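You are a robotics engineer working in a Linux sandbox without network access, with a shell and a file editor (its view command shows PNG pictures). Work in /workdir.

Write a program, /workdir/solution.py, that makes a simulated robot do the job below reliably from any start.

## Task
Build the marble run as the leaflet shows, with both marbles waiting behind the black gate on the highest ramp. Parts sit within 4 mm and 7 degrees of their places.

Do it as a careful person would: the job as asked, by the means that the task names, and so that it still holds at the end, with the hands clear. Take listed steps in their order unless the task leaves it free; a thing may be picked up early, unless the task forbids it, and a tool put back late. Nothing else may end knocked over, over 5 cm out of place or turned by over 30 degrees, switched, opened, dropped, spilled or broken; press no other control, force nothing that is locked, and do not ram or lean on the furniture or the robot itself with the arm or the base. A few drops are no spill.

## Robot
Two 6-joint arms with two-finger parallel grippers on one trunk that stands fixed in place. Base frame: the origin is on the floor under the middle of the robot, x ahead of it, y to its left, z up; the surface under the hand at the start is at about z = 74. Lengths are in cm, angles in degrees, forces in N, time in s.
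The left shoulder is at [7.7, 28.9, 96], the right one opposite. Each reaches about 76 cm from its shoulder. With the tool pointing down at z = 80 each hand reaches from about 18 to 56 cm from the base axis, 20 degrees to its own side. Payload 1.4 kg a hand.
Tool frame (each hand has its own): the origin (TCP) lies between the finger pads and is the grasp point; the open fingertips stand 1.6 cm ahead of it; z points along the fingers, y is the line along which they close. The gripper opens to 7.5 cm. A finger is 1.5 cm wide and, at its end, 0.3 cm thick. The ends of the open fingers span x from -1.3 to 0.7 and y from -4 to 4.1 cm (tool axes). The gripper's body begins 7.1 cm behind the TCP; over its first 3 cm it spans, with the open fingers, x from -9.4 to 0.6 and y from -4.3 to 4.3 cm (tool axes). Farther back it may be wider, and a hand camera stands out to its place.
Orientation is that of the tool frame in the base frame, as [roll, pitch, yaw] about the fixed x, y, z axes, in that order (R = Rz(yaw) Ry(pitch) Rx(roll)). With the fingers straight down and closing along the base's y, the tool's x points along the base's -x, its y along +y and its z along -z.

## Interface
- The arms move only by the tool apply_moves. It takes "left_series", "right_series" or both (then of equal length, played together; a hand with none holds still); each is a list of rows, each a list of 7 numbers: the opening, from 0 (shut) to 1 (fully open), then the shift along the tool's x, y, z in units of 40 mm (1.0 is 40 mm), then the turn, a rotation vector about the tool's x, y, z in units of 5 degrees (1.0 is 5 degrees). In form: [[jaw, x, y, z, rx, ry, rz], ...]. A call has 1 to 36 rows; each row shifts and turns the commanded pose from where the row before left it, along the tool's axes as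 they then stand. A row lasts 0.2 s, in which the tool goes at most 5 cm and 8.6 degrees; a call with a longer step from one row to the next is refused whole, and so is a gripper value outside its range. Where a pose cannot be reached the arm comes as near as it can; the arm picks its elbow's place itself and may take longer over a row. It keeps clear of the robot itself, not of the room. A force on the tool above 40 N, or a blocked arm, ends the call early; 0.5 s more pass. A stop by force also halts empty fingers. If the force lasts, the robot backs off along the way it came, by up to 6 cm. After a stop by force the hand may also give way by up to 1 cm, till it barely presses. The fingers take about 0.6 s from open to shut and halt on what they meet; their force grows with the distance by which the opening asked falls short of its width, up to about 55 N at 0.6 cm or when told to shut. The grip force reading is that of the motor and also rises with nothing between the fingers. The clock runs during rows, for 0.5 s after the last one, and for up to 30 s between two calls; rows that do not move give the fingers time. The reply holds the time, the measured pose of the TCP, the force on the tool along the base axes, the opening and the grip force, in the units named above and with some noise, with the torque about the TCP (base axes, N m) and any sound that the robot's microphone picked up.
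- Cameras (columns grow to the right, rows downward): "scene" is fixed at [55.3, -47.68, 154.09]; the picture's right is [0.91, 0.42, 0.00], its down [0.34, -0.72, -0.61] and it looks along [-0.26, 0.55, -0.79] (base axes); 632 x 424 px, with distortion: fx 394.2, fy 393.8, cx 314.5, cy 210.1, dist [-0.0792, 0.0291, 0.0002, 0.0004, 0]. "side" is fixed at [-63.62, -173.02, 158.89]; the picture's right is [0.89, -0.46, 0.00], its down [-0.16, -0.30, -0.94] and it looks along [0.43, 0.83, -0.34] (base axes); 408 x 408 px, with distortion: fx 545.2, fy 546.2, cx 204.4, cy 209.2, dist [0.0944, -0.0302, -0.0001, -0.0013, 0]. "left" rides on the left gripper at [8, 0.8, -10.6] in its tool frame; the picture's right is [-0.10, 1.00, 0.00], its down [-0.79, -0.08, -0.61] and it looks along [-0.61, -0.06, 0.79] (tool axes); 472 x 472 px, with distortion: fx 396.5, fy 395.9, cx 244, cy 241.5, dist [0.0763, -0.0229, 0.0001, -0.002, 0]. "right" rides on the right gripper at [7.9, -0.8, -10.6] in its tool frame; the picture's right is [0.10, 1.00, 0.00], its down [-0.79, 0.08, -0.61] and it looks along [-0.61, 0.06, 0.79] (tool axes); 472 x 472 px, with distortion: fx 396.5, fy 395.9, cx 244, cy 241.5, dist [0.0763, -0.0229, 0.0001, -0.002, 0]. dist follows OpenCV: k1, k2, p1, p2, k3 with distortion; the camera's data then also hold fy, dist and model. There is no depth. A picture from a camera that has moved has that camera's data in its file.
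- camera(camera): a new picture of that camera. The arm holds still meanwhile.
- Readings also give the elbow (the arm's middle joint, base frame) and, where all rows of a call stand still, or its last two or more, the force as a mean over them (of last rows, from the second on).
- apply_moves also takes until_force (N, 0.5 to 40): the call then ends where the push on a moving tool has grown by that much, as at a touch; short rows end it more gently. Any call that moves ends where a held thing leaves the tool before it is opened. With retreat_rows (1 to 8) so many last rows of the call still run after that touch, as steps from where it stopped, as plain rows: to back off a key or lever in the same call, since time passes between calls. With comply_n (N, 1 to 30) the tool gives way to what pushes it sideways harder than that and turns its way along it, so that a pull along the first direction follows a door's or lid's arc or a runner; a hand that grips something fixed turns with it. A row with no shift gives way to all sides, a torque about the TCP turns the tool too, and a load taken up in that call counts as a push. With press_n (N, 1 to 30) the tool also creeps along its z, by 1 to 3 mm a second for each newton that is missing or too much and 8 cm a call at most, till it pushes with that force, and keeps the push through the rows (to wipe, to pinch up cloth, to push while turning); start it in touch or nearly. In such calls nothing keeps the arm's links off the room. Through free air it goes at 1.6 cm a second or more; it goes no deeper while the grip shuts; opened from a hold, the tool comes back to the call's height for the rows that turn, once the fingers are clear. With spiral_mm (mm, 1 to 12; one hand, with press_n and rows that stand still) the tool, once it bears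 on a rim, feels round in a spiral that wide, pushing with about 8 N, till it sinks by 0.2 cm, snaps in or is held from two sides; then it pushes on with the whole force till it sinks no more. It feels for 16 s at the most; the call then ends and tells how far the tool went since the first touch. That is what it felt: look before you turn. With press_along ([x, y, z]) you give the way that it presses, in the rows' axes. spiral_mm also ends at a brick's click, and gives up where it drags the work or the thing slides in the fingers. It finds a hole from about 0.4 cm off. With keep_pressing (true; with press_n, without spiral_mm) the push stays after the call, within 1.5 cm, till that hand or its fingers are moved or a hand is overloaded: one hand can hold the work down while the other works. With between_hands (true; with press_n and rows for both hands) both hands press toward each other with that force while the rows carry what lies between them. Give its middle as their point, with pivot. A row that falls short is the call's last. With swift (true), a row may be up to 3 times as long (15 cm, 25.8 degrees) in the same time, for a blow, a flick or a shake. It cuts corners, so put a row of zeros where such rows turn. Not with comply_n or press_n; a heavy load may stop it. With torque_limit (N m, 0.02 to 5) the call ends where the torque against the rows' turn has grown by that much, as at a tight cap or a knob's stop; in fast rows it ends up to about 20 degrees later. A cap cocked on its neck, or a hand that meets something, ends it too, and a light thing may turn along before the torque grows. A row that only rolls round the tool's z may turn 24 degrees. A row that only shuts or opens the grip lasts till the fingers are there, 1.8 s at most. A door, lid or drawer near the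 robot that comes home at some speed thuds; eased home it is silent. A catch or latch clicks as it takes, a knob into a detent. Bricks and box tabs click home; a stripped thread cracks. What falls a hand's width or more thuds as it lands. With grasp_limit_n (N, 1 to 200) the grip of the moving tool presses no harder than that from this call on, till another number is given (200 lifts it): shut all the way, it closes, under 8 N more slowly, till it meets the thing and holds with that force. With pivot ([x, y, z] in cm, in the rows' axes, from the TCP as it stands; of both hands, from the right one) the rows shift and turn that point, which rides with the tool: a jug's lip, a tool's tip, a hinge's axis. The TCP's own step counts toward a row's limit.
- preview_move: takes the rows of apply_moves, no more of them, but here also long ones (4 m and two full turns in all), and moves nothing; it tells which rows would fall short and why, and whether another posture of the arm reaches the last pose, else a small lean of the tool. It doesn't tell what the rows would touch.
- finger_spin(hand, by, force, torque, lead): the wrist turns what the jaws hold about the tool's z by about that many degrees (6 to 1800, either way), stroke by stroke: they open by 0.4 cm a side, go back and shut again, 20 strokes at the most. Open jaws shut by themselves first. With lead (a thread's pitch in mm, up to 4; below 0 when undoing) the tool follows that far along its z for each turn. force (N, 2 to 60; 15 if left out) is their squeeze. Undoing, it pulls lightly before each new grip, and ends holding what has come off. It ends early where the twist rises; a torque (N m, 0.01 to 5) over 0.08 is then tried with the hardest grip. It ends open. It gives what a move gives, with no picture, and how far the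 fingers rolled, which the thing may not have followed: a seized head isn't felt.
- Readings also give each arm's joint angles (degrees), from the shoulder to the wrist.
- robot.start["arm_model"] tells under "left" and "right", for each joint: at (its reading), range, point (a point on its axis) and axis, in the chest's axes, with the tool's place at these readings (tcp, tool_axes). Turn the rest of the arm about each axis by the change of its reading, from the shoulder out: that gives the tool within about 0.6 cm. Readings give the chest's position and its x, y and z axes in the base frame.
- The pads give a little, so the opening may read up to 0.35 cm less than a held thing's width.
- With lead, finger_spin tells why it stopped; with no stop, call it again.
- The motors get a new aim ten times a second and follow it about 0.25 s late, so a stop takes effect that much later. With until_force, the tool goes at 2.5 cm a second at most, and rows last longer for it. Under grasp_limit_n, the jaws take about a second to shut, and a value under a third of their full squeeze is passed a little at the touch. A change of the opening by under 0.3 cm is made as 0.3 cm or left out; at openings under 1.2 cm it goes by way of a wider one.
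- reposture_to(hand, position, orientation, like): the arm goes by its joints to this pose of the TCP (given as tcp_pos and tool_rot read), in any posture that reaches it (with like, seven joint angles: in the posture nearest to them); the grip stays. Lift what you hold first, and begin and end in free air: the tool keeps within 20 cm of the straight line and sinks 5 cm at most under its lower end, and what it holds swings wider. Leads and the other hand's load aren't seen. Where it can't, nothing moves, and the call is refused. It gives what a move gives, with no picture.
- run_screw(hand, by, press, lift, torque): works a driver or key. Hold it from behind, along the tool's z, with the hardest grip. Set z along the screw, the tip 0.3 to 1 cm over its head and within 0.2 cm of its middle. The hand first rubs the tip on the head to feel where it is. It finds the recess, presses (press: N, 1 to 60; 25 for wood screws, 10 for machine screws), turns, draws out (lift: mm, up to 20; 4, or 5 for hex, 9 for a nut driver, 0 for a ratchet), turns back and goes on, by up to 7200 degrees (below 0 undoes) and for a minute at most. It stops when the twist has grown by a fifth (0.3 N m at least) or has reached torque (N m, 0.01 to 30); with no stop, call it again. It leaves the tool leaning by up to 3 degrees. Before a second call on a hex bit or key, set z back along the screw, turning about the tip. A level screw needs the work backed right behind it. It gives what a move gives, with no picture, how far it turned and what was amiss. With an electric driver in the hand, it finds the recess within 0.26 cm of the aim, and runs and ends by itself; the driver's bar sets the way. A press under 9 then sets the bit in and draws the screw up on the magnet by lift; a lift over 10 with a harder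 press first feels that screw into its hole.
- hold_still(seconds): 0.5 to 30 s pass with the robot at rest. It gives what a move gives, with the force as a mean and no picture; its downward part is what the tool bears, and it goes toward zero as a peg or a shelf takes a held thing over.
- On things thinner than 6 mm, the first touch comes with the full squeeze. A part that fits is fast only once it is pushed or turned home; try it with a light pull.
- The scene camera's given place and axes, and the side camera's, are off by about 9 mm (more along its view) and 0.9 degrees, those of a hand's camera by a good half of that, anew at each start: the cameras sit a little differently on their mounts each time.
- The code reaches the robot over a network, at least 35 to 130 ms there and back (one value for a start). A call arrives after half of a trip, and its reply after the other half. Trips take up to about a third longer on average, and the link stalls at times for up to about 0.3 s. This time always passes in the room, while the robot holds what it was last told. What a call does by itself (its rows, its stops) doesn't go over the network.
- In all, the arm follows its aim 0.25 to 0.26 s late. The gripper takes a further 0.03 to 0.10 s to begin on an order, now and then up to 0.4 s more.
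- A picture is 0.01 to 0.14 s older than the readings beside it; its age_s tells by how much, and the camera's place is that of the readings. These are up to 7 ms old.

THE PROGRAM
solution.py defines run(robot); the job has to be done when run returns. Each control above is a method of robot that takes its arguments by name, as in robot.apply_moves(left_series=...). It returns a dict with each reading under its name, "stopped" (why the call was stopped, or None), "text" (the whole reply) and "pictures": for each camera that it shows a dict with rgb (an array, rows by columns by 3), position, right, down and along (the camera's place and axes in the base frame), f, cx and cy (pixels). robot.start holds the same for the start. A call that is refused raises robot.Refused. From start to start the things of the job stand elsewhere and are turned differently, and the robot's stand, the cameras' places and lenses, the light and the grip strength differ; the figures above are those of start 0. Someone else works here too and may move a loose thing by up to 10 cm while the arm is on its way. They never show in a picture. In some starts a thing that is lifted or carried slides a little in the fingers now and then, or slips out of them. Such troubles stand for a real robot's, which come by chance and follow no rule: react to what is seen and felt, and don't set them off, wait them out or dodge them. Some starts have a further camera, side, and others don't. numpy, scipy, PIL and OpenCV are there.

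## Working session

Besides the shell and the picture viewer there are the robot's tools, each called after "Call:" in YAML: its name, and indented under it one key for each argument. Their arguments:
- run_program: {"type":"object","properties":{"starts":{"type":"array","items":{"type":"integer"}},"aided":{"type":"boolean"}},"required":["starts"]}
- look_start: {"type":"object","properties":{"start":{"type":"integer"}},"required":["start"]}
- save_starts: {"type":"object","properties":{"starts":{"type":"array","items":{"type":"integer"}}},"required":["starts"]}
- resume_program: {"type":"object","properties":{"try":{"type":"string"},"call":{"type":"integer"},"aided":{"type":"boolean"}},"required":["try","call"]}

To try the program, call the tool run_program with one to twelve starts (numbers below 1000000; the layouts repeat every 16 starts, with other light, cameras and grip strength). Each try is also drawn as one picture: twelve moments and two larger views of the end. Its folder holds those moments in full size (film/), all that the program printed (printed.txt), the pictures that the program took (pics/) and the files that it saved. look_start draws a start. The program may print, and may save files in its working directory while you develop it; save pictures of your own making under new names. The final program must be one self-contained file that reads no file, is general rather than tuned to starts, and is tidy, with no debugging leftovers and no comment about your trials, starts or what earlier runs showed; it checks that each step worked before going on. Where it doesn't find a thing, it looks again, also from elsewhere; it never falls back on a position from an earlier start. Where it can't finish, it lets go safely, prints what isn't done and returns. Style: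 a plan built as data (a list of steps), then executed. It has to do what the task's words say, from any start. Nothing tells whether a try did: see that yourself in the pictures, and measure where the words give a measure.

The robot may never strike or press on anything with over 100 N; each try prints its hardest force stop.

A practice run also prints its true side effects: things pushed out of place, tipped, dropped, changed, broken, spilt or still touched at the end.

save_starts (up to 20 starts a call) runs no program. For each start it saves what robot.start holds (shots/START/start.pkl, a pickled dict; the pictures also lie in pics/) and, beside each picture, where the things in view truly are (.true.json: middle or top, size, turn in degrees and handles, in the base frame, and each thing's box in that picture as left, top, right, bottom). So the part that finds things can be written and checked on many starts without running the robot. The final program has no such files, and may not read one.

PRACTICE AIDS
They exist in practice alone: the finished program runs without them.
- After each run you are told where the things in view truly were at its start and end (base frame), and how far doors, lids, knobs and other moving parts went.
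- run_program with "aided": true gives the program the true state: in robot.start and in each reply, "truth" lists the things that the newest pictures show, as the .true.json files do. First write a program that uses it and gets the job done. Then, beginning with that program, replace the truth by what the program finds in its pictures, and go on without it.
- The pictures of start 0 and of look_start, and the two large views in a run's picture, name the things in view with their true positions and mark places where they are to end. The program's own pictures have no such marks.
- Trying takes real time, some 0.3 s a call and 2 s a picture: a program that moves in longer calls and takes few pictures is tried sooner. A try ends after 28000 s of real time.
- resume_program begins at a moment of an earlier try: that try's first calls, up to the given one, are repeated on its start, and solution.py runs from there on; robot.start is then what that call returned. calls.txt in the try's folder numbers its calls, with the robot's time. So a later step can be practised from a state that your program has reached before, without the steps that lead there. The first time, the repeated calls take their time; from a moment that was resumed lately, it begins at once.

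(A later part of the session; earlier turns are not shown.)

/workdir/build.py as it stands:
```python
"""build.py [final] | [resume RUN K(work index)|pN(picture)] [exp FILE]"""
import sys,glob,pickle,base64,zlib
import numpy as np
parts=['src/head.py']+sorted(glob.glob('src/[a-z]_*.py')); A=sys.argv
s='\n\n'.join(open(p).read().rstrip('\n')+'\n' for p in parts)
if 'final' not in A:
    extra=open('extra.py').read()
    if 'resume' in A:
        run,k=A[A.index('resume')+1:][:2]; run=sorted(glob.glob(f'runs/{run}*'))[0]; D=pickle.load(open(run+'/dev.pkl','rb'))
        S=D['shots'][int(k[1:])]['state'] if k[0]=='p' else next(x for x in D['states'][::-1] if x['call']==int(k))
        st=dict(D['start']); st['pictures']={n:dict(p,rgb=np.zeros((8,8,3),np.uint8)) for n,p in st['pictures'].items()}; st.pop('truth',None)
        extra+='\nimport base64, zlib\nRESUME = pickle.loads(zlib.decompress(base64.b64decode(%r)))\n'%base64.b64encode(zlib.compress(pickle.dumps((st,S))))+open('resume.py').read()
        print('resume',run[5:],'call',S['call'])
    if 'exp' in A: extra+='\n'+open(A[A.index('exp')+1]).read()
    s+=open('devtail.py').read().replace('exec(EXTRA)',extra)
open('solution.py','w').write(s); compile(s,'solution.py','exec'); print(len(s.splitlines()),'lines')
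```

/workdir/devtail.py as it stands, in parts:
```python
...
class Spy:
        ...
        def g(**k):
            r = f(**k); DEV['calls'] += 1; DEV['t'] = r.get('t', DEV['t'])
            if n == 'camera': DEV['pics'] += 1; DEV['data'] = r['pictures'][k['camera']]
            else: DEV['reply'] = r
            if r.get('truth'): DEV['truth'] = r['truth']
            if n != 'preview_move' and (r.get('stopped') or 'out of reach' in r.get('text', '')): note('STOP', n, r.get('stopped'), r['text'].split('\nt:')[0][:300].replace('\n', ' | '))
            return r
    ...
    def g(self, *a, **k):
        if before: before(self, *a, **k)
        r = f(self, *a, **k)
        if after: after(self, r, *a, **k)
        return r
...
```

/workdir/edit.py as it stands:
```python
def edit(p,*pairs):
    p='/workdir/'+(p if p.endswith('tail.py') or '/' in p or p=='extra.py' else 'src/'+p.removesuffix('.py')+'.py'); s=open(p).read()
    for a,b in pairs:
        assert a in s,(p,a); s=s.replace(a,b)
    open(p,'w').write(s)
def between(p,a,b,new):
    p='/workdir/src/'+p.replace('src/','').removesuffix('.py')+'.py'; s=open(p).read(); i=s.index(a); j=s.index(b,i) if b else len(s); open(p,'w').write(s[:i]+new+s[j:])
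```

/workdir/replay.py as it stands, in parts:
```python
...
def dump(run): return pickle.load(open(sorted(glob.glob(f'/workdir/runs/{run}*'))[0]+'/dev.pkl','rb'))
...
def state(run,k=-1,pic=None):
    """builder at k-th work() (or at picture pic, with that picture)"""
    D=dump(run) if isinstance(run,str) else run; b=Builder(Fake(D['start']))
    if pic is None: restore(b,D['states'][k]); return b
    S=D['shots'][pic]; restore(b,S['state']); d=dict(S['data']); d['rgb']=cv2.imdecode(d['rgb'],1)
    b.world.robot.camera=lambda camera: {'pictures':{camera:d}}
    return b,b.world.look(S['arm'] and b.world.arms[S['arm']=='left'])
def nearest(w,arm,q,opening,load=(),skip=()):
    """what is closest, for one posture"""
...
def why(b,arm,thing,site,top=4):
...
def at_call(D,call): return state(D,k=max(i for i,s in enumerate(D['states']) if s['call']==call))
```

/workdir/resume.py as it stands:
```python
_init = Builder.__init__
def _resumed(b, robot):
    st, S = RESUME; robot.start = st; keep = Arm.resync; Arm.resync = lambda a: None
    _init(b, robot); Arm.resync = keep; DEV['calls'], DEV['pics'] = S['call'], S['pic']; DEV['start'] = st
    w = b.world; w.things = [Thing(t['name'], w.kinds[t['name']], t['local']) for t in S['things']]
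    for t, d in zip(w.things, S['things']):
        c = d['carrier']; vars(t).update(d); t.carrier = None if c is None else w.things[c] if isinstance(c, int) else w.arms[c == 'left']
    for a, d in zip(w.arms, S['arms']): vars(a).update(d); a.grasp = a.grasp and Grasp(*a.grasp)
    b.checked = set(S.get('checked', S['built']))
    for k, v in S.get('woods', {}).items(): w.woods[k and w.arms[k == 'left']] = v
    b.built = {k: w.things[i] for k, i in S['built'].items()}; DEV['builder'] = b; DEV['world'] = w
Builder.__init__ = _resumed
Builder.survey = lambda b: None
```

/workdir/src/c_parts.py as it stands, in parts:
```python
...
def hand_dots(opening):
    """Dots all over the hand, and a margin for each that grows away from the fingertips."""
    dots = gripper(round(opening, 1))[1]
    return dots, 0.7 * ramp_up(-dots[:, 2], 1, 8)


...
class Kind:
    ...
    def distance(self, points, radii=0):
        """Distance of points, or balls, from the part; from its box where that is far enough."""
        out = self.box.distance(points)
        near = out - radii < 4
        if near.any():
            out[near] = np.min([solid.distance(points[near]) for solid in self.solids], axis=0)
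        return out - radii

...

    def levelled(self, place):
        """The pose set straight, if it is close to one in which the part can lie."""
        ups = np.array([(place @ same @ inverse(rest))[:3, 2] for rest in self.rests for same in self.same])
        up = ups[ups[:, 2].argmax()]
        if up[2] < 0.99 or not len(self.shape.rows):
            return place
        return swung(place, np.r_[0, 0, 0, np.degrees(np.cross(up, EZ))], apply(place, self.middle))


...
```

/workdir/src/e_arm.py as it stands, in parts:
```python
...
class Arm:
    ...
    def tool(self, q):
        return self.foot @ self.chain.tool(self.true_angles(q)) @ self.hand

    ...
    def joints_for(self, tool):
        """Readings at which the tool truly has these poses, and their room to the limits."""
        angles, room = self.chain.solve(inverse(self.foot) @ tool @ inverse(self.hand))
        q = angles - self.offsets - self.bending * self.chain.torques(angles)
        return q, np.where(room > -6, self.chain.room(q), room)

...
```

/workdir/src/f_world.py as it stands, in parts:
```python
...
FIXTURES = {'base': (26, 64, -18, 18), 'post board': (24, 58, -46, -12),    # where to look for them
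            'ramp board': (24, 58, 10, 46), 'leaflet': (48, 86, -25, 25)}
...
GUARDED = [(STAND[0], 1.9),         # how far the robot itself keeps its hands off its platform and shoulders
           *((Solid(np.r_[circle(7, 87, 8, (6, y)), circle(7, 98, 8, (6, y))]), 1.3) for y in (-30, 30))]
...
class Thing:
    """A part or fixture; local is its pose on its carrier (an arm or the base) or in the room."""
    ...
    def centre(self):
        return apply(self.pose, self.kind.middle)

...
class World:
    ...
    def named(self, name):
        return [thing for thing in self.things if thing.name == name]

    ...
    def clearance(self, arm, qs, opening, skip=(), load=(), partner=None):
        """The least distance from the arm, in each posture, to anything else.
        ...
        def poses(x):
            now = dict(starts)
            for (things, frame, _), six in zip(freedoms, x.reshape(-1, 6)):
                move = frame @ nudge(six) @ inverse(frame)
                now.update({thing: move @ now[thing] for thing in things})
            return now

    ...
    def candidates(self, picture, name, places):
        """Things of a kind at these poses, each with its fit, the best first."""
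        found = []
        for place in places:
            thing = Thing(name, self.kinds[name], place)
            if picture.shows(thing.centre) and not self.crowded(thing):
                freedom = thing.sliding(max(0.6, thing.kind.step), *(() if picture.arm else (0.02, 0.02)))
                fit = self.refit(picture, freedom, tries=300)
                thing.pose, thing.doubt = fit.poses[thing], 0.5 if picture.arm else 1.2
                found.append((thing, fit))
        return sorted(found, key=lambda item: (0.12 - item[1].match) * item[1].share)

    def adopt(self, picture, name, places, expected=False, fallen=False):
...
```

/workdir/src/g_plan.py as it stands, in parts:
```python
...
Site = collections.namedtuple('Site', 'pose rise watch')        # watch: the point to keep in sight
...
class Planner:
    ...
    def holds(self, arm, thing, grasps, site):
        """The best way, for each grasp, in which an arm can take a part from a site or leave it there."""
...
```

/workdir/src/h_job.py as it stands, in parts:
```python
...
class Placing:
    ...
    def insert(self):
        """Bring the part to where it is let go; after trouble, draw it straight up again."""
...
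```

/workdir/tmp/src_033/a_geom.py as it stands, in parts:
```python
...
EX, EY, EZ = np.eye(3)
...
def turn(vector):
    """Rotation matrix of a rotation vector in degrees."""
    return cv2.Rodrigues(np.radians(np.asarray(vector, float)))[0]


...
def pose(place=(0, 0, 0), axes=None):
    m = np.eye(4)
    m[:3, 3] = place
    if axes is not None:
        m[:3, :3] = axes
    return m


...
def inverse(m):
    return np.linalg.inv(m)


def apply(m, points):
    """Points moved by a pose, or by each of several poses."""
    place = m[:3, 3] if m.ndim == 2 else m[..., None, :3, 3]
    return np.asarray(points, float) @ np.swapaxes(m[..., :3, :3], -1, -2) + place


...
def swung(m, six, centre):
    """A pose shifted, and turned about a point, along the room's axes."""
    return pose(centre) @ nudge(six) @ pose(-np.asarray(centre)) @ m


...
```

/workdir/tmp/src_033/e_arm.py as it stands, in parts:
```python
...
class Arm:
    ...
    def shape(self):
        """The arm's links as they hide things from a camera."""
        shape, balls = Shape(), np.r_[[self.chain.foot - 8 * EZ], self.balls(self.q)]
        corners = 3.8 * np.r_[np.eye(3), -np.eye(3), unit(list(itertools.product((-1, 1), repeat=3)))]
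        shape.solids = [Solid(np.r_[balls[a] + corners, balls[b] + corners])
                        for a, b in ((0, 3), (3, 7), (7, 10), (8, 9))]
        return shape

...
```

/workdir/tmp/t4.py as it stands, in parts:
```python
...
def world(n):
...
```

```bash
cd /workdir && python3 - <<'E'
from edit import *
edit('f_world',('''        return sorted(found, key=lambda item: (0.12 - item[1].match) * item[1].share)
''','''        return sorted(found, key=self.unlikely)

    @staticmethod
    def unlikely(candidate):
        """How badly a thing fits a picture; a leaning one has to fit better than a level one."""
        thing, fit = candidate
        return (0.12 + 0.07 * thing.kind.leans(fit.poses[thing]) - fit.match) * fit.share
'''),
('''                               key=lambda item: (0.12 - item[1].match) * item[1].share)
''','''                               key=self.unlikely)
'''))
edit('c_parts',('''    def levelled(self, place):
        """The pose set straight, if it is close to one in which the part can lie."""
        ups = np.array([(place @ same @ inverse(rest))[:3, 2] for rest in self.rests for same in self.same])
        up = ups[ups[:, 2].argmax()]
        if up[2] < 0.99 or not len(self.shape.rows):
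            return place
        return swung(place, np.r_[0, 0, 0, np.degrees(np.cross(up, EZ))], apply(place, self.middle))
''','''    def up(self, place):
        """The direction that would be straight up in the nearest of the part's resting poses."""
        ups = np.array([(place @ same @ inverse(rest))[:3, 2] for rest in self.rests for same in self.same])
        return ups[ups[:, 2].argmax()] if len(self.shape.rows) else EZ

    def leans(self, place):
        return self.up(place)[2] < 0.99

    def levelled(self, place):
        """The pose set straight, if it is close to one in which the part can lie."""
        tilt = np.degrees(np.cross(self.up(place), EZ)) * (not self.leans(place))
        return swung(place, np.r_[0, 0, 0, tilt], apply(place, self.middle))
'''))
E
python3 build.py
```

```text
2767 lines
```

Call:
run_program:
  starts: [12,14,1]
  aided: true

```text
start 12: the program ran to its end; ended at 2294 s after 1215 calls; force stops 0; side effects: none; picture: runs/035_start12/film.png
truly, at the start (base frame, cm): marble run base middle [36.3, -6.2, 75.5], turned -168.0 degrees; catch cup middle [32.6, -25.5, 76.3], turned -96.0 degrees; red post middle [46.1, -26.4, 83.2], turned -96.0 degrees; wooden ramp middle [24.5, 16.9, 78.4], turned -68.0 degrees; yellow post middle [45.3, -33.8, 81.4], turned -96.0 degrees; wooden ramp middle [30.5, 19.3, 78.4], turned -68.0 degrees; green post middle [40.1, -25.8, 79.6], turned -96.0 degrees; wooden ramp middle [36.4, 21.7, 78.4], turned -68.0 degrees; blue post middle [39.4, -33.2, 77.8], turned -96.0 degrees; wooden ramp middle [41.0, 25.2, 78.1], turned 111.0 degrees; start gate middle [31.8, -33.5, 76.7], turned -96.0 degrees; glass marble middle [17.2, -13.4, 75.2], turned -176.0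 degrees; glass marble middle [24.7, -30.7, 76.3], turned -96.0 degrees; ramp board middle [32.7, 20.2, 75.6], turned -68.0 degrees; post board middle [34.7, -29.2, 75.1], turned -96.0 degrees; marble run leaflet middle [68.0, -6.0, 87.3], turned -73.0 degrees
truly, at the end (base frame, cm): marble run base middle [36.3, -6.2, 75.5], turned -168.0 degrees; catch cup middle [31.7, -14.0, 78.0], turned 170.0 degrees; red post middle [36.6, -12.3, 82.9], turned 12.0 degrees; wooden ramp middle [36.0, -12.4, 92.4], turned 12.0 degrees; yellow post middle [42.4, -6.0, 81.1], turned -78.0 degrees; wooden ramp middle [42.5, -6.6, 88.8], turned 102.0 degrees; green post middle [36.1, -0.2, 79.3], turned 12.0 degrees; wooden ramp middle [36.7, 0.0, 85.2], turned -168.0 degrees; blue post middle [30.3, -6.4, 77.5], turned 12.0 degrees; wooden ramp middle [30.2, -5.8, 81.6], turned -78.0 degrees; start gate middle [39.4, -11.7, 93.4], turned -168.0 degrees; glass marble middle [17.2, -13.4, 75.2], turned -176.0 degrees; glass marble middle [37.9, -11.7, 93.0], turned 165.0 degrees
second marble: no way to bring a marble to its place
second marble: no way to bring a marble to its place
second marble: no way to bring a marble to its place
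second marble: no way to bring a marble to its place
second marble: no way to bring a marble to its place
second marble: no way to bring a marble to its place
second marble: no way to bring a marble to its place
second marble: no way to bring a marble to its place
second marble: no way to bring a marble to its place
Giving up: no way to bring a marble to its place
Not done: second marble
[1215c 338p 423s] end, robot time 2294.4

start 14: the program ran to its end; ended at 1787 s after 696 calls; force stops 0; side effects: none; picture: runs/035_start14/film.png
truly, at the start (base frame, cm): marble run base middle [47.4, 8.7, 75.5], turned -37.0 degrees; catch cup middle [41.8, -15.8, 76.3], turned -101.0 degrees; red post middle [55.1, -17.8, 83.2], turned -101.0 degrees; wooden ramp middle [35.9, 35.4, 78.4], turned -85.0 degrees; yellow post middle [53.7, -25.2, 81.4], turned -101.0 degrees; wooden ramp middle [42.3, 36.0, 78.4], turned -85.0 degrees; green post middle [49.3, -16.7, 79.6], turned -101.0 degrees; wooden ramp middle [48.6, 36.6, 78.4], turned -85.0 degrees; blue post middle [47.8, -24.0, 77.8], turned -101.0 degrees; wooden ramp middle [66.3, 40.2, 75.5], turned -87.0 degrees; start gate middle [40.3, -23.6, 76.7], turned -101.0 degrees; glass marble middle [36.7, -10.8, 76.1], turned -38.0 degrees; glass marble middle [34.6, -22.5, 76.1], turned 53.0 degrees; ramp board middle [44.6, 36.2, 75.6], turned -85.0 degrees; post board middle [43.6, -19.7, 75.1], turned -101.0 degrees
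truly, at the end (base frame, cm): marble run base middle [47.4, 8.7, 75.5], turned -37.0 degrees; catch cup middle [56.3, 10.3, 78.0], turned -49.0 degrees; red post middle [51.9, 12.9, 82.9], turned -37.0 degrees; wooden ramp middle [52.4, 12.5, 92.5], turned 143.0 degrees; yellow post middle [43.3, 13.1, 81.1], turned -37.0 degrees; wooden ramp middle [43.7, 13.6, 88.8], turned -127.0 degrees; green post middle [43.0, 4.5, 79.3], turned -37.0 degrees; wooden ramp middle [42.5, 4.9, 85.2], turned -37.0 degrees; blue post middle [51.6, 4.3, 77.5], turned -37.0 degrees; wooden ramp middle [51.3, 3.8, 81.6], turned 53.0 degrees; start gate middle [51.3, 19.8, 75.5], turned -107.0 degrees; glass marble middle [36.7, -10.8, 76.1], turned -38.0 degrees; glass marble middle [34.6, -22.5, 76.1], turned 53.0 degrees
cup: the cup is not where it was
gate: the gate is not seen in the hand
gate: the gate is not seen in the hand
gate: the gate is not where it was
gate: no way to bring a gate to its place
gate: no way to bring a gate to its place
gate: no way to bring a gate to its place
gate: no way to bring a gate to its place
gate: the way to the gate is not as planned
gate: the gate was not gripped as meant
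Giving up: the gate was not gripped as meant
Not done: gate, first marble, second marble
[696c 203p 687s] end, robot time 1786.7

start 1: the program ran to its end; ended at 1045 s after 507 calls; force stops 0; side effects: none; picture: runs/035_start1/film.png
truly, at the start (base frame, cm): marble run base middle [38.0, 2.0, 75.5], turned 46.0 degrees; catch cup middle [35.7, -20.8, 76.3], turned -91.0 degrees; red post middle [49.2, -20.6, 83.2], turned -91.0 degrees; wooden ramp middle [32.4, 27.8, 78.4], turned -90.0 degrees; yellow post middle [49.0, -28.1, 81.4], turned -91.0 degrees; wooden ramp middle [38.8, 27.8, 78.4], turned -90.0 degrees; green post middle [43.2, -20.5, 79.6], turned -91.0 degrees; wooden ramp middle [45.2, 27.8, 78.4], turned -90.0 degrees; blue post middle [43.0, -28.0, 77.8], turned -91.0 degrees; wooden ramp middle [51.6, 27.8, 78.4], turned -90.0 degrees; start gate middle [35.5, -28.8, 76.7], turned -91.0 degrees; glass marble middle [27.6, -16.6, 76.1], turned 42.0 degrees; glass marble middle [28.2, -26.7, 76.3], turned -91.0 degrees; ramp board middle [41.2, 27.8, 75.6], turned -90.0 degrees; post board middle [38.1, -24.4, 75.1], turned -91.0 degrees; marble run leaflet middle [72.4, 7.3, 87.3], turned -105.0 degrees
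truly, at the end (base frame, cm): marble run base middle [38.0, 2.0, 75.5], turned 46.0 degrees; catch cup middle [37.4, 11.0, 78.0], turned -45.0 degrees; red post middle [34.4, 6.9, 82.9], turned -44.0 degrees; wooden ramp middle [43.3, 5.3, 81.6], turned 136.0 degrees; yellow post middle [33.1, -1.6, 81.1], turned 46.0 degrees; wooden ramp middle [41.2, -3.3, 85.2], turned 46.0 degrees; green post middle [41.6, -2.9, 79.3], turned -44.0 degrees; wooden ramp middle [32.7, -1.2, 88.8], turned -44.0 degrees; blue post middle [42.9, 5.7, 77.5], turned -44.0 degrees; wooden ramp middle [34.8, 7.4, 92.4], turned -134.0 degrees; start gate middle [32.4, 4.9, 93.4], turned 46.0 degrees; glass marble middle [35.2, 7.6, 93.3], turned 21.0 degrees; glass marble middle [33.2, 6.1, 93.0], turned -104.0 degrees
The marble run is built.
[507c 183p 142s] end, robot time 1044.9
```

```bash
cd /workdir && ./st 035; ./lg 035_start14 "WORK gate" | cut -c1-220 | head -70; ./lg 035_start12 "WORK second" | cut -c1-150 | head -14
```

```text
035_start1 tries: cup:2 | troubles 1 stops 0 forget 0 [507c 183p 142s] end, robot time 1044.9
035_start12 tries: gate:2 | troubles 9 stops 0 forget 5 [1215c 338p 423s] end, robot time 2294.4
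035_start14 tries: red:2 | troubles 10 stops 0 forget 7 [696c 203p 687s] end, robot time 1786.7
[421c 158p 201s] WORK gate
[421c 158p 202s] route gate [40.49 -24.41 76.76] ['take left 3.1 [-.9 . 3.9] [.8 . -.6]', 'put left 2.8 [-.9 . 3.9] [.8 . -.6]']
[424c 159p 202s] loose gate [40.95 -24.12 77.13] .83/73 [.05 .01 .03 .33 .15 .07]
[430c 160p 202s] loose gate [40.86 -24.18 77.28] .81/84 [.05 .05 .02 -.24 .21 .12]
[436c 160p 203s] grip left 0 2.31
[438c 161p 203s] TROUBLE the gate is not seen in the hand
[439c 161p 203s] grip left 0 2.31
[439c 161p 203s] WORK gate
[439c 161p 204s] route gate [41.11 -24.16 81.34] ['put left 2.8 [-.6 . 4.9] [.8 . -.6]']
[442c 162p 205s] TROUBLE the gate is not seen in the hand
[443c 162p 205s] grip left 0 2.31
[443c 162p 205s] WORK gate
[447c 162p 206s] grip left 6.0 6.02
[448c 162p 206s] forget gate [54.94 20.03 78.36]
[451c 163p 227s] route gate [44.11 21.27 75.86] ['take left 4.1 [1. . .1] [-.8 . .6]', 'pass right 6.5 [. .6 3.2] [. -.9 -.5]', 'put right 2.3 [. .6 3.2] [. -.9 -.5]']
[454c 164p 228s] forget gate [44.11 21.27 75.86]
[454c 164p 232s] TROUBLE the gate is not where it was
[454c 164p 232s] WORK gate
[454c 164p 232s] route gate [67.71 21.74 74.28] None
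[454c 164p 232s] route gate [67.71 21.74 74.28] None
[488c 164p 233s] route gate [67.71 21.74 74.28] None
[488c 164p 233s] forget gate [67.71 21.74 74.28]
[488c 164p 233s] TROUBLE no way to bring a gate to its place
[488c 164p 233s] WORK gate
[493c 165p 241s] resync left
[497c 167p 251s] route gate [22.8 .74 74.2] None
[497c 167p 251s] route gate [22.8 .74 74.2] None
[531c 167p 252s] route gate [22.8 .74 74.2] None
[531c 167p 252s] forget gate [22.8 .74 74.2]
[531c 167p 252s] TROUBLE no way to bring a gate to its place
[531c 167p 252s] WORK gate
[549c 174p 336s] route gate [64.58 -22.07 74.2] None
[549c 174p 336s] route gate [64.58 -22.07 74.2] None
[583c 174p 337s] route gate [64.58 -22.07 74.2] None
[583c 174p 337s] forget gate [64.58 -22.07 74.2]
[583c 174p 337s] TROUBLE no way to bring a gate to its place
[583c 174p 337s] WORK gate
[597c 180p 403s] resync left
[600c 181p 410s] route gate [62.88 -19.02 74.2] None
[600c 181p 410s] route gate [62.88 -19.02 74.2] None
[634c 181p 411s] route gate [62.88 -19.02 74.2] None
[634c 181p 411s] forget gate [62.88 -19.02 74.2]
[634c 181p 411s] TROUBLE no way to bring a gate to its place
[634c 181p 411s] WORK gate
[637c 182p 424s] resync right
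[649c 186p 462s] resync left
[684c 200p 685s] route gate [30.59 35.55 75.85] ['take left .9 [. -.2 3.6] [. .5 -.9]', 'put left 1.5 [. -.2 3.6] [. .5 -.9]']
[686c 201p 686s] loose gate [30.82 35.91 78.97] .80/59 [-. . -.09 -.01 -.02 -.]
[686c 201p 686s] TROUBLE the way to the gate is not as planned
[686c 201p 686s] WORK gate
[686c 201p 686s] route gate [30.82 35.91 78.97] ['take left 1.6 [. -.2 3.6] [. .5 -.9]', 'put left 1.5 [. -.2 3.6] [. .5 -.9]']
[688c 202p 686s] loose gate [30.82 35.91 79.03] .78/61 [. . .05 .03 -.34 .19]
[690c 203p 687s] loose gate [30.9 35.91 78.99] .81/59 [.07 . -.04 -.02 .27 -.04]
[693c 203p 687s] grip left 0 .0
[694c 203p 687s] grip left 4.2 4.22
[695c 203p 687s] TROUBLE the gate was not gripped as meant
[696c 203p 687s] end, robot time 1786.7
[478c 178p 148s] WORK second marble
[478c 178p 148s] route marble [17.11 -13.43 75.2] None
[478c 178p 163s] route marble [17.11 -13.43 75.2] None
[626c 178p 180s] route marble [17.11 -13.43 75.2] None
[626c 178p 180s] forget marble [17.11 -13.43 75.2]
[626c 178p 180s] TROUBLE no way to bring a marble to its place
[626c 178p 180s] WORK second marble
[660c 192p 189s] resync right
[707c 210p 202s] TROUBLE no way to bring a marble to its place
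[707c 210p 202s] WORK second marble
[725c 218p 208s] route marble [17.18 -13.41 75.2] None
[725c 218p 224s] route marble [17.18 -13.41 75.2] None
[771c 218p 242s] route marble [17.18 -13.41 75.2] None
[771c 218p 242s] forget marble [17.18 -13.41 75.2]
```

```bash
cd /workdir && python3 view.py 035_start14 5 0.7 160 161:all 162:0 163 164:0 165 167 174 181 201 | cut -c1-200
```

```text
160; left; marbl+marbl+gate+post  0.64/217; gate 0.81/84
161; left; gate 0.07/102; gate 0.14/99; gate 0.15/71; gate 0.40/42; gate 0.16/41; gate 0.34/66; gate 0.35/71; gate 0.22/66; gate 0.26/84; gate 0.15/71; gate 0.24/88; gate 0.23/88; gate 0.31/96; gate 0
162; left; gate 0.06/102
163; left; gate 0.46/119
164; left; gate 0.20/98
165; left
167; left; marbl 0.00/0
174; right; marbl 0.69/51; marbl 0.00/15
181; right; marbl 0.74/51; marbl 0.00/0
201; left; gate 0.80/59
```

View /workdir/tmp/m.png

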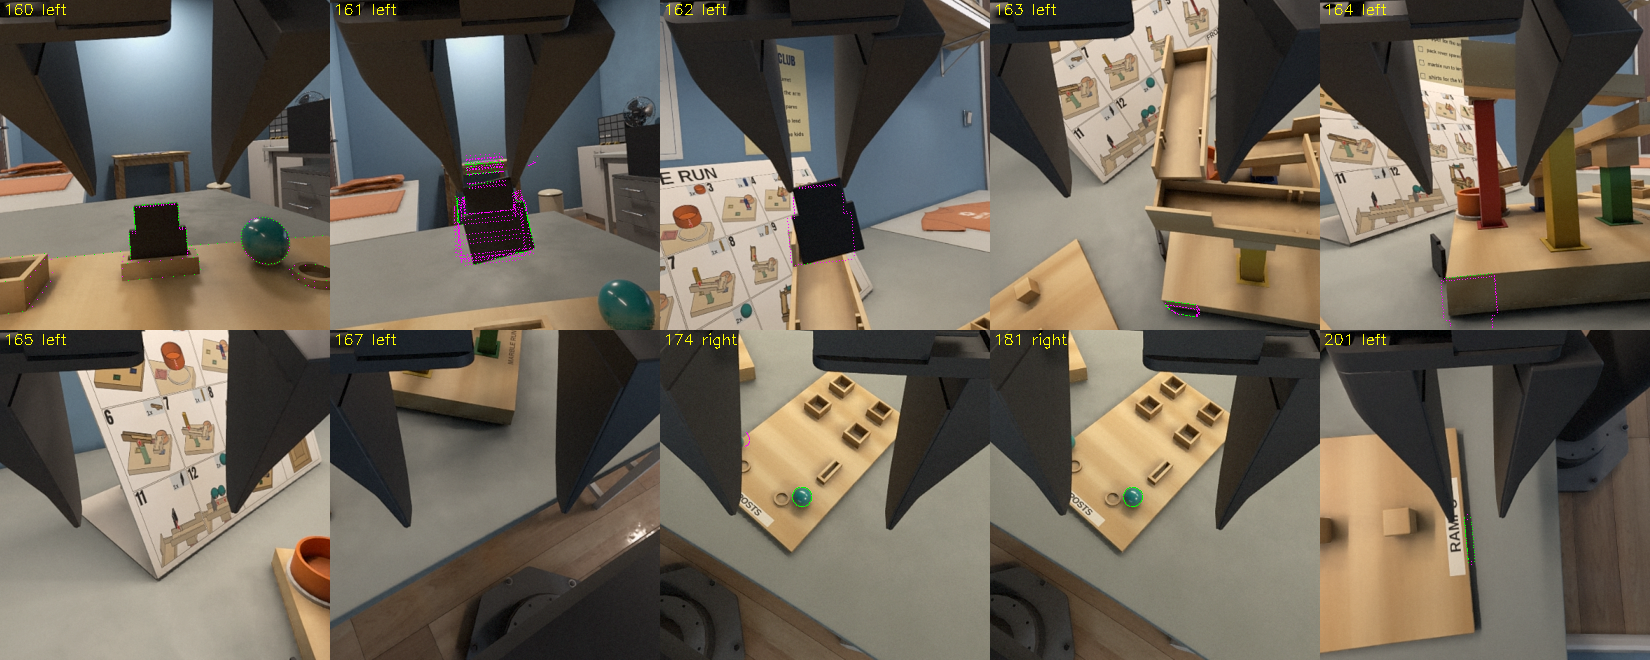

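```bash
cd /workdir && ./lg 035_start14 "WORK gate" -v | cut -c1-170 | head -20; python3 - <<'E'
from replay import *
D=dump('035_start14')
for s in D['sends']:
    if 423<=s[-1]<=437: print(s[-1],s[0],len(s[3]),s[1].round(1),'->',s[4].round(1),s[5])
b=at_call(D,421); a=b.world.arms[1]; print(a.chain.limits)
E
./lg 035_start14 "WORK ramp on the red" | cut -c1-250 | head -30
```

```text
[421c 158p 201s] WORK gate
[421c 158p 202s] route gate [40.49 -24.41 76.76] ['take left 3.1 [-.9 . 3.9] [.8 . -.6]', 'put left 2.8 [-.9 . 3.9] [.8 . -.6]']
[422c 158p 202s] . follow left [.03 .36 -.73 .31 -.05 .14]
[423c 158p 202s] . follow left [.33 -.8 -.2 .11 -.24 .24]
[424c 159p 202s] . board .82/134 [.47 .22 .33 -.56 -.27 -.15]
[424c 159p 202s] loose gate [40.95 -24.12 77.13] .83/73 [.05 .01 .03 .33 .15 .07]
[425c 159p 202s] . follow left [.05 .13 -1.38 .6 -.34 .05]
[426c 159p 202s] . pulse [. .23 . .9 .52 -.23] -> [-.17 .89 .05 1.86 .23 -.21] K [1. 1.07 1.01 .79]
[427c 159p 202s] . pulse [. . . -1.5 -.51 -.15] -> [.06 . . -1.9 -.81 -.1] K [1.12 .96 .8]
[428c 159p 202s] . pulse [. . . .03 .31 .1] -> [.04 -.07 .32 .01 .19 .2] K [.87 1.21 1.02]
[429c 159p 202s] . pulse [. . . . .3 .] -> [-.02 .01 -. -.01 .01 -.] K [1.3]
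[430c 160p 202s] . board .64/217 [-.06 -.13 .13 -.18 .24 -.61]
[430c 160p 202s] loose gate [40.86 -24.18 77.28] .81/84 [.05 .05 .02 -.24 .21 .12]
[432c 160p 203s] . pulse [. . . .39 .25 -.13] -> [-.06 .01 -.27 .03 .49 -.09] K [.89 1.5 .84]
[433c 160p 203s] . pulse [. . . .68 -.39 .13] -> [-.03 -.01 .03 .53 -.5 .1] K [1.09 .76 .94]
[434c 160p 203s] . pulse [. . . .14 -.06 -.16] -> [-.01 -. .26 .06 .01 -.31] K [1.19 .67 .87]
[435c 160p 203s] . pulse [. . . -.24 -.15 .] -> [-.01 . .01 -.39 -. .1] K [.92 .73]
[436c 160p 203s] grip left 0 2.31
[438c 161p 203s] TROUBLE the gate is not seen in the hand
[439c 161p 203s] grip left 0 2.31
423 left 14 [ 49.1  37.1  48.   32.5  54.  -39. ] -> [ 49.4  61.   48.5  32.3  53.8 -38.9] [-7.9  7.3 -0.4]
425 left 10 [ 49.4  61.   48.5  32.3  53.8 -38.9] -> [ 49.9  66.8  45.8  28.1  54.1 -38.3] [-2.9  2.8  0.4]
426 left 4 [ 49.9  66.8  45.8  28.1  54.1 -38.3] -> [ 49.8  67.6  45.9  30.   54.3 -38.5] [-1.   0.6  0.3]
427 left 4 [ 49.8  67.6  45.9  30.   54.3 -38.5] -> [ 49.8  67.6  45.9  28.1  53.5 -38.6] [ 2.8 -3.2 -0.2]
428 left 4 [ 49.8  67.6  45.9  28.1  53.5 -38.6] -> [ 49.8  67.6  46.2  28.1  53.7 -38.4] [ 5.  -4.7 -0.5]
429 left 4 [ 49.8  67.6  46.2  28.1  53.7 -38.4] -> [ 49.8  67.6  46.2  28.1  53.7 -38.4] [ 4.4 -4.1 -0.8]
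431 left 10 [ 49.8  67.6  46.2  28.1  53.7 -38.4] -> [ 50.8  71.4  43.7  25.1  53.9 -37.4] [-7.3  7.8  0.1]
432 left 4 [ 50.8  71.4  43.7  25.1  53.9 -37.4] -> [ 50.7  71.4  43.4  25.1  54.4 -37.5] [-0.7  1.3 -0.2]
433 left 4 [ 50.7  71.4  43.4  25.1  54.4 -37.5] -> [ 50.7  71.4  43.4  25.6  53.9 -37.4] [ 3.7 -4.7 -0.9]
434 left 4 [ 50.7  71.4  43.4  25.6  53.9 -37.4] -> [ 50.6  71.4  43.7  25.7  53.9 -37.7] [ 4.3 -5.6  0. ]
435 left 4 [ 50.6  71.4  43.7  25.7  53.9 -37.7] -> [ 50.6  71.4  43.7  25.3  53.9 -37.6] [-1.6  1.9 -0.5]
436 left 3 [ 50.6  71.4  43.7  25.3  53.9 -37.6] -> [ 50.7  71.4  42.5  25.6  53.9 -37.6] [ 1.2 -2.2  0.3]
437 left 12 [ 50.7  71.4  42.5  25.6  53.9 -37.6] -> [ 50.7  68.9  37.5  33.1  53.9 -37.7] [ 8.2 -9.9  0.6]
[[-148.  -88.    2.  -88.    2. -118.]
 [ 173.  118.  175.   88.  178.  118.]]
[389c 148p 194s] WORK ramp on the red post
[389c 148p 194s] route ramp [36.03 35.38 78.71] ['take left 1.9 [1.9 . 3.5] [-.3 . -.9]', 'put left 1.1 [1.9 . 3.5] [-.3 . -.9]']
[390c 148p 194s] resync right
[394c 149p 195s] loose ramp [35.97 35.4 78.43] .76/386 [-.29 -.1 .23 .17 .64 -.19]
[397c 150p 195s] loose ramp [35.99 35.44 78.48] .74/384 [-.29 -.09 .21 .22 .59 -.21]
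[400c 150p 195s] grip left 0 3.74
[402c 151p 195s] held by left .70/346 [-.02 -. -.03 .06 .02 -.09]
[402c 151p 195s] WORK ramp on the red post
[402c 151p 196s] route ramp [35.9 35.44 82.86] ['put left 1.2 [2. -. 3.5] [-.3 -. -.9]']
[411c 155p 199s] lined up h 2.56 [.03 .01 .21 -.07 -.11] bias [. -. -.] TRUE [1.71 6.04 18.4] yaw -180 tilt 1 err [-.09 -.07 -.08]
[415c 156p 199s] pressed to 1.10: h .95 F [-.2 -.3 -.8] slid [. -. .] TRUE [1.65 6.12 16.8] yaw -180 tilt 1 err [-.06 -.08 -.1]
[418c 157p 200s] pressed to -.40: h .04 F [-7.7 2.6 -3.2] slid [. -. .] TRUE [1.79 6.1 15.9] yaw -180 tilt 1 err [-.06 -.09 -.1]
[419c 157p 200s] grip left 7.1 7.14
[421c 158p 201s] CHECK ramp on the red post right .67/1049/0.3 .79/376/1.0 .79/376/1.0 [.01 .02 .03 -.25 -1.3 -.25] TRUE [1.71 6.04 15.9] yaw -180 tilt 1 err [-.11 -.04 -.15]
[421c 158p 201s] WORK gate
[421c 158p 202s] route gate [40.49 -24.41 76.76] ['take left 3.1 [-.9 . 3.9] [.8 . -.6]', 'put left 2.8 [-.9 . 3.9] [.8 . -.6]']
[424c 159p 202s] loose gate [40.95 -24.12 77.13] .83/73 [.05 .01 .03 .33 .15 .07]
[430c 160p 202s] loose gate [40.86 -24.18 77.28] .81/84 [.05 .05 .02 -.24 .21 .12]
[436c 160p 203s] grip left 0 2.31
[438c 161p 203s] TROUBLE the gate is not seen in the hand
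[439c 161p 203s] grip left 0 2.31
[439c 161p 203s] WORK gate
[439c 161p 204s] route gate [41.11 -24.16 81.34] ['put left 2.8 [-.6 . 4.9] [.8 . -.6]']
[442c 162p 205s] TROUBLE the gate is not seen in the hand
[443c 162p 205s] grip left 0 2.31
[443c 162p 205s] WORK gate
[447c 162p 206s] grip left 6.0 6.02
[448c 162p 206s] forget gate [54.94 20.03 78.36]
[451c 163p 227s] route gate [44.11 21.27 75.86] ['take left 4.1 [1. . .1] [-.8 . .6]', 'pass right 6.5 [. .6 3.2] [. -.9 -.5]', 'put right 2.3 [. .6 3.2] [. -.9 -.5]']
[454c 164p 228s] forget gate [44.11 21.27 75.86]
```

```bash
cd /workdir && cat > tmp/q4.py <<'E'
import sys; sys.path.insert(0,'/workdir')
from replay import *
D=dump('035_start12')
for k in (1,-2):
    b=state(D,k) if k>0 else at_call(D,478); w=b.world; p=b.planner
    m=min(w.named('marble'),key=lambda t:t.centre[0],default=None)
    print(k,[ (t.name,t.centre.round(1)) for t in w.named('marble')])
    if m is None or m.centre[0]>20:
        m=Thing('marble',w.kinds['marble'],pose((17.2,-13.4,75.25))); m.doubt=.3; w.things.append(m)
    for p.slack in (0,0.4):
      for arm in w.arms:
        H=p.holds(arm,m,m.kind.grasps,Site(m.pose,0,m.centre))
        print(p.slack,arm.name,len(H),[(i,round(h.cost,1),(m.pose@h.turn@h.grasp.tool)[:3,2].round(2),h.away.__name__) for i,h in list(H.items())[:3]])
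    for arm in w.arms: why(b,arm,m,Site(m.pose,0,m.centre),3)
E
python3 tmp/q4.py 2>&1 | cut -c1-260; sed -n '/^def backed/,/^class/p' src/a_geom.py | head -60
```

```text
1 [('marble', array([ 24.9, -30.8,  76. ]))]
0 right 0 []
0 left 0 []
0.4 right 0 []
0.4 left 0 []
     right withdrawn 1 2.5 [-0.63  0.15 -0.76] [41.2 33.8 24.2 41.2 41.2] [-0.3 -0.4  1.3 -0.3 -0.3] [(0.3, 'base hand'), (1.1, 'stand')]
     right withdrawn 10 2.5 [-0.56  0.01 -0.83] [41.3 34.  24.4 41.3 41.3] [-0.6 -0.5  1.  -0.6 -0.6] [(-0.6, 'base hand'), (0.1, 'blue post hand')]
     right withdrawn 11 2.5 [-0.59  0.28 -0.76] [42.5 39.8 29.7 42.5 42.5] [-0.5 -0.6  0.7 -0.5 -0.5] [(0.4, 'green post arm'), (0.5, 'base hand')]
     left withdrawn 5 2.5 [-0.48 -0.13 -0.87] [18.7 17.6 15.3 18.7 18.7] [-0.8 -0.8 -0.  -0.8 -0.8] [(1.2, 'stand'), (3.1, 'base hand')]
     left withdrawn 5 2.5 [-0.5   0.   -0.87] [6.9 5.4 1.1 6.9 6.9] [-0.8 -0.4  0.4 -0.8 -0.8] [(-0.1, 'stand'), (0.3, 'base hand')]
     left withdrawn 7 2.5 [-0.54 -0.03 -0.84] [12.6 10.2  6.3 12.6 12.6] [-0.8 -0.7  0.3 -0.8 -0.8] [(-0.8, 'base hand'), (-0.1, 'stand')]
-2 [('marble', array([ 37.9, -12. ,  93.1])), ('marble', array([ 17.1, -13.4,  75.2]))]
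0 right 0 []
0 left 0 []
0.4 right 0 []
0.4 left 0 []
     right withdrawn 11 2.5 [-0.59  0.28 -0.76] [42.3 40.  29.9 42.3 42.3] [-0.5 -0.7 -0.6 -0.5 -0.5] [(0.3, 'ramp arm'), (0.4, 'base hand')]
     right withdrawn 5 2.5 [-0.5   0.5  -0.71] [37.6 38.8 38.2 37.6 37.6] [-0.8 -0.9 -0.4 -0.8 -0.8] [(0.7, 'stand'), (1.2, 'base hand')]
     right withdrawn 1 2.5 [-0.57  0.3  -0.76] [38.8 40.3 31.5 38.8 38.8] [-0.9 -0.6  0.4 -0.9 -0.9] [(-0.6, 'post board hand'), (0.0, 'base hand')]
     left withdrawn 5 2.5 [-0.25  0.07 -0.97] [8.2 6.7 3.9 8.2 8.2] [-1.5 -1.3 -1.4 -1.5 -1.5] [(-1.3, 'stand'), (-0.8, 'ramp arm')]
     left withdrawn 12 2.5 [-0.45 -0.69 -0.57] [41.1 39.8 38.1 41.1 41.1] [-1.6 -1.4 -0.3 -1.6 -1.6] [(-1.5, 'base hand'), (-1.4, 'blue post hand')]
     left withdrawn 1 2.5 [-0.47 -0.62 -0.62] [42.3 41.3 40.  42.3 42.3] [-1.6 -1.1 -0.7 -1.6 -1.6] [(-1.6, 'ramp arm'), (-1.1, 'base hand')]
def backed(tool, distance):
    return tool @ pose((0, 0, -distance))


def withdrawn(tool, distance):
    """The tool moved away from what is between its fingers: halfway between back and up."""
    way = unit(tool[..., 2, :3] * (1, 0, 1) - 1.01 * EZ)
    out = np.array(tool)
    out[..., :3, 3] += distance * (tool[..., :3, :3] @ way[..., None])[..., 0]
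    return out


def eased(tool, distance):
    """The tool raised, but by no more than an arm can manage at the end of its reach."""
    return raised(tool, min(distance, 4.5))


class Solid:
```

```bash
cd /workdir && cat build.py | head -40; cat resume.py; ./lg 035_start12 | head -3 | cut -c1-150; cat > tmp/q5.py <<'E'
import sys; sys.path.insert(0,'/workdir')
from replay import *
D=dump('035_start12')
for k in (1,-2):
    b=state(D,k) if k>0 else at_call(D,478); w=b.world; p=b.planner
    w.things=[t for t in w.things if not (t.name=='marble' and t.centre[0]<20)]
    C=np.array([17.2,-13.4,75.25]); R=Rotation.random(60000,0).as_matrix(); R=R[R[:,2,2]<-0.45]
    for arm in w.arms:
      for depth,op in ((1.3,3.2),):
        T=np.tile(np.eye(4),(len(R),1,1)); T[:,:3,:3]=R; T[:,:3,3]=C; T=T@pose((0.1,0,-depth))
        q,room=arm.joints_for(T); ok=room>3; q=q[ok]; T=T[ok]
        dots,radii=hand_dots(op); g=GUARDED[0][0].distance(apply(arm.chain.tool(q),dots)).min(axis=1); ok=g>1.0; q,T,g=q[ok],T[ok],g[ok]
        w.daring=5; c=w.clearance(arm,q,op); ok=c>-0.1; q,T,g,c=q[ok],T[ok],g[ok],c[ok]
        print(k,arm.name,len(q))
        for i in np.argsort(-np.minimum(g-1.9,c*3))[:6]: print('   guard %.1f clear %.2f'%(g[i],c[i]),'z',T[i,:3,2].round(2),'y',T[i,:3,1].round(2),q[i].round(0),nearest(w,arm,q[i],op)[0][:2])
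E
python3 tmp/q5.py
```

```text
"""build.py [final] | [resume RUN K(work index)|pN(picture)] [exp FILE]"""
import sys,glob,pickle,base64,zlib
import numpy as np
parts=['src/head.py']+sorted(glob.glob('src/[a-z]_*.py')); A=sys.argv
s='\n\n'.join(open(p).read().rstrip('\n')+'\n' for p in parts)
if 'final' not in A:
    extra=open('extra.py').read()
    if 'resume' in A:
        run,k=A[A.index('resume')+1:][:2]; run=sorted(glob.glob(f'runs/{run}*'))[0]; D=pickle.load(open(run+'/dev.pkl','rb'))
        S=D['shots'][int(k[1:])]['state'] if k[0]=='p' else next(x for x in D['states'][::-1] if x['call']==int(k))
        st=dict(D['start']); st['pictures']={n:dict(p,rgb=np.zeros((8,8,3),np.uint8)) for n,p in st['pictures'].items()}; st.pop('truth',None)
        extra+='\nimport base64, zlib\nRESUME = pickle.loads(zlib.decompress(base64.b64decode(%r)))\n'%base64.b64encode(zlib.compress(pickle.dumps((st,S))))+open('resume.py').read()
        print('resume',run[5:],'call',S['call'])
    if 'exp' in A: extra+='\n'+open(A[A.index('exp')+1]).read()
    s+=open('devtail.py').read().replace('exec(EXTRA)',extra)
open('solution.py','w').write(s); compile(s,'solution.py','exec'); print(len(s.splitlines()),'lines')
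_init = Builder.__init__
def _resumed(b, robot):
    st, S = RESUME; robot.start = st; keep = Arm.resync; Arm.resync = lambda a: None
    _init(b, robot); Arm.resync = keep; DEV['calls'], DEV['pics'] = S['call'], S['pic']; DEV['start'] = st
    w = b.world; w.things = [Thing(t['name'], w.kinds[t['name']], t['local']) for t in S['things']]
    for t, d in zip(w.things, S['things']):
        c = d['carrier']; vars(t).update(d); t.carrier = None if c is None else w.things[c] if isinstance(c, int) else w.arms[c == 'left']
    for a, d in zip(w.arms, S['arms']): vars(a).update(d); a.grasp = a.grasp and Grasp(*a.grasp)
    b.checked = set(S.get('checked', S['built']))
    for k, v in S.get('woods', {}).items(): w.woods[k and w.arms[k == 'left']] = v
    b.built = {k: w.things[i] for k, i in S['built'].items()}; DEV['builder'] = b; DEV['world'] = w
Builder.__init__ = _resumed
Builder.survey = lambda b: None
[41c 15p 34s] WORK cup
[61c 24p 43s] route cup [32.57 -25.91 76.33] ['take right 1.5 [-.2 . 2.3] [. . -1.]', 'put right .9 [-.2 . 2.3] [. . -1.]']
[65c 25p 44s] loose cup [32.66 -25.56 76.23] .75/164 [.09 .34 -.1 .16 .21 -.]
1 right 51
   guard 1.6 clear -0.02 z [-0.63  0.18 -0.76] y [ 0.7   0.54 -0.46] [ 22.  41. 128.  46.  66.  76.] [(-0.0, 'base hand'), (-0.0, 'blue post hand')]
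   guard 1.5 clear -0.00 z [-0.61  0.12 -0.78] y [ 0.7   0.55 -0.46] [ 24.  40. 128.  46.  69.  78.] [(-0.0, 'base hand'), (-0.0, 'blue post hand')]
   guard 1.4 clear -0.04 z [-0.59  0.08 -0.8 ] y [ 0.73  0.48 -0.49] [ 26.  38. 128.  46.  71.  84.] [(-0.0, 'base hand'), (-0.0, 'blue post hand')]
   guard 1.4 clear -0.05 z [-0.57 -0.06 -0.82] y [ 0.68  0.52 -0.51] [ 31.  38. 125.  50.  76.  85.] [(-0.0, 'base hand'), (-0.0, 'blue post hand')]
   guard 1.3 clear 0.03 z [-0.58  0.11 -0.81] y [ 0.71  0.54 -0.44] [ 25.  38. 129.  44.  70.  79.] [(0.0, 'base hand'), (0.0, 'blue post hand')]
   guard 1.3 clear -0.09 z [-0.58 -0.05 -0.81] y [ 0.75  0.36 -0.56] [ 30.  37. 127.  50.  75.  95.] [(-0.1, 'base hand'), (-0.1, 'blue post hand')]
1 left 6
   guard 1.2 clear 0.04 z [-0.47 -0.13 -0.87] y [-0.45  0.88  0.11] [60. 58. 77. 50. 61. 91.] [(-0.6, 'stand'), (0.0, 'base hand')]
   guard 1.1 clear 0.21 z [-0.44 -0.2  -0.88] y [-0.53  0.85  0.07] [60. 54. 85. 41. 61. 96.] [(-0.6, 'stand'), (0.2, 'base hand')]
   guard 1.1 clear 0.17 z [-0.49 -0.12 -0.86] y [-0.26  0.97  0.01] [60. 62. 70. 55. 60. 77.] [(-0.5, 'stand'), (0.2, 'base hand')]
   guard 1.1 clear 0.10 z [-0.47 -0.04 -0.88] y [-0.49  0.84  0.22] [61. 61. 69. 59. 64. 95.] [(-0.5, 'stand'), (0.1, 'base hand')]
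   guard 1.0 clear 0.29 z [-0.49 -0.06 -0.87] y [-0.12  0.99 -0.  ] [61. 66. 61. 63. 62. 69.] [(-0.4, 'stand'), (0.3, 'base hand')]
   guard 1.0 clear 0.51 z [-0.45 -0.1  -0.89] y [-0.35  0.93  0.07] [61. 60. 73. 53. 63. 84.] [(-0.7, 'stand'), (0.5, 'base hand')]
-2 right 2
   guard 1.2 clear -0.08 z [-0.5   0.39 -0.78] y [ 0.7   0.71 -0.09] [ 18.  38. 137.  31.  59.  58.] [(-0.1, 'base hand'), (-0.1, 'post board hand')]
   guard 1.1 clear 0.04 z [-0.48  0.39 -0.79] y [ 0.73  0.67 -0.12] [ 17.  36. 138.  30.  59.  62.] [(0.0, 'post board hand'), (0.3, 'base hand')]
-2 left 0
```

```bash
cd /workdir && cat > tmp/q6.py <<'E'
import sys; sys.path.insert(0,'/workdir')
from replay import *
D=dump('035_start12')
b=state(D,1); w=b.world; p=b.planner; w.daring=5
print([(t.name,t.centre.round(1),t.doubt) for t in w.things if t.name in FIXTURES or 'blue' in t.name])
C=np.array([17.2,-13.4,75.25]); op=3.2
for arm in w.arms:
  print(arm.name, arm.errors[12:18].round(1))
  for rho in (28,35,42):
    for side in (1,-1):
        z=np.array([-np.sin(np.radians(rho)),0,-np.cos(np.radians(rho))]); x=side*EY; T=pose(C,np.c_[x,np.cross(z,x),z])@pose((0.1,0,-1.3))
        q,room=arm.joints_for(T); dots,radii=hand_dots(op); g=[s.distance(apply(arm.chain.tool(q),dots)).min().round(1) for s,_ in GUARDED]
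        print(rho,side,q.round(0),room.round(0),g,nearest(w,arm,q,op))
E
python3 tmp/q6.py | sed 's/np.float64//g'; sed -n '/^class Chain/,$p' src/d_chain.py | sed -n '/def room/,/def slopes/p' | head -60
```

```text
[('base', array([36.4, -6.1, 75.3]), 0.3), ('leaflet', array([69.9, -5.2, 87.3]), 1.2), ('blue post', array([ 39.4, -33.4,  77.9]), 0.3), ('post board', array([ 34.9, -29.4,  75. ]), 0.5), ('ramp board', array([32.5, 20.6, 75.5]), 0.5)]
right [ 0.   0.1 -0.1 -0.2 -0.1  0. ]
28 1 [ 32.  26. 138.  41.  76. 120.] -2.0 [(0.9), (6.2), (27.9)] ([(0.1, 'base hand'), (0.1, 'blue post hand'), (0.1, 'cup hand')], 0.1)
28 -1 [ 47.  32. 125.  43.  70. -46.] 45.0 [(0.8), (8.5), (27.6)] ([(0.1, 'base hand'), (0.1, 'blue post hand'), (0.1, 'cup hand')], 0.1)
35 1 [ 30.  33. 132.  47.  73. 116.] 2.0 [(1.3), (7.0), (28.7)] ([(-0.0, 'base hand'), (-0.0, 'blue post hand'), (-0.0, 'cup hand')], -0.0)
35 -1 [ 44.  38. 119.  50.  66. -50.] 38.0 [(1.2), (9.4), (27.6)] ([(-0.0, 'base hand'), (-0.0, 'blue post hand'), (-0.0, 'cup hand')], -0.0)
42 1 [ 28.  39. 126.  54.  72. 112.] 6.0 [(1.7), (7.8), (29.5)] ([(-0.2, 'base hand'), (-0.2, 'blue post hand'), (-0.2, 'cup hand')], -0.2)
42 -1 [ 42.  44. 113.  57.  63. -55.] 31.0 [(1.6), (10.3), (27.6)] ([(-0.2, 'base hand'), (-0.2, 'blue post hand'), (-0.2, 'cup hand')], -0.2)
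left [ 0.5 -0.1  0.1  0.5 -0.5  0. ]
28 1 [ 68.  77.  33.  79.  64. -21.] 2.0 [(0.2), (5.7), (28.0)] ([(0.1, 'base hand'), (0.1, 'blue post hand'), (0.1, 'cup hand')], 0.1)
28 -1 [ 64.  54.  80.  57.  65. 155.] -34.0 [(0.6), (8.5), (28.2)] ([(0.1, 'base hand'), (0.1, 'blue post hand'), (0.1, 'cup hand')], 0.1)
35 1 [ 66.  88.  13.  92.  58. -24.] -9.0 [(0.5), (6.7), (27.7)] ([(-0.1, 'base hand'), (-0.1, 'blue post hand'), (-0.1, 'cup hand')], -0.1)
35 -1 [ 62.  59.  74.  64.  59. 151.] -29.0 [(1.2), (9.4), (28.3)] ([(-0.0, 'base hand'), (-0.0, 'blue post hand'), (-0.0, 'cup hand')], -0.0)
42 1 [ 65.  90.  13.  96.  52. -29.] -9.0 [(0.4), (7.9), (27.3)] ([(-0.2, 'base hand'), (-0.2, 'blue post hand'), (-0.2, 'cup hand')], -0.2)
42 -1 [ 60.  64.  67.  71.  54. 146.] -25.0 [(1.4), (10.5), (28.3)] ([(-0.2, 'base hand'), (-0.2, 'blue post hand'), (-0.2, 'cup hand')], -0.2)
    def room(self, q):
        """Degrees to the nearest limit: a joint's end, a straight elbow, or the hand over the foot."""
        room = np.minimum(q - self.limits[0], self.limits[1] - q).min(axis=-1)
        pitches = np.radians(np.cumsum(q[..., 1:4], axis=-1) + (0, self.kink, 0))
        out = self.offset + np.sin(pitches) @ self.lengths
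        bend = np.radians(np.maximum(q[..., 2] + self.kink, 0))
        spare = (math.cos(math.radians(4)) - np.cos(bend / 2)) * sum(self.lengths[:2])
        return np.min([room, 3 * spare, 2 * (out - 4)], axis=0)
```

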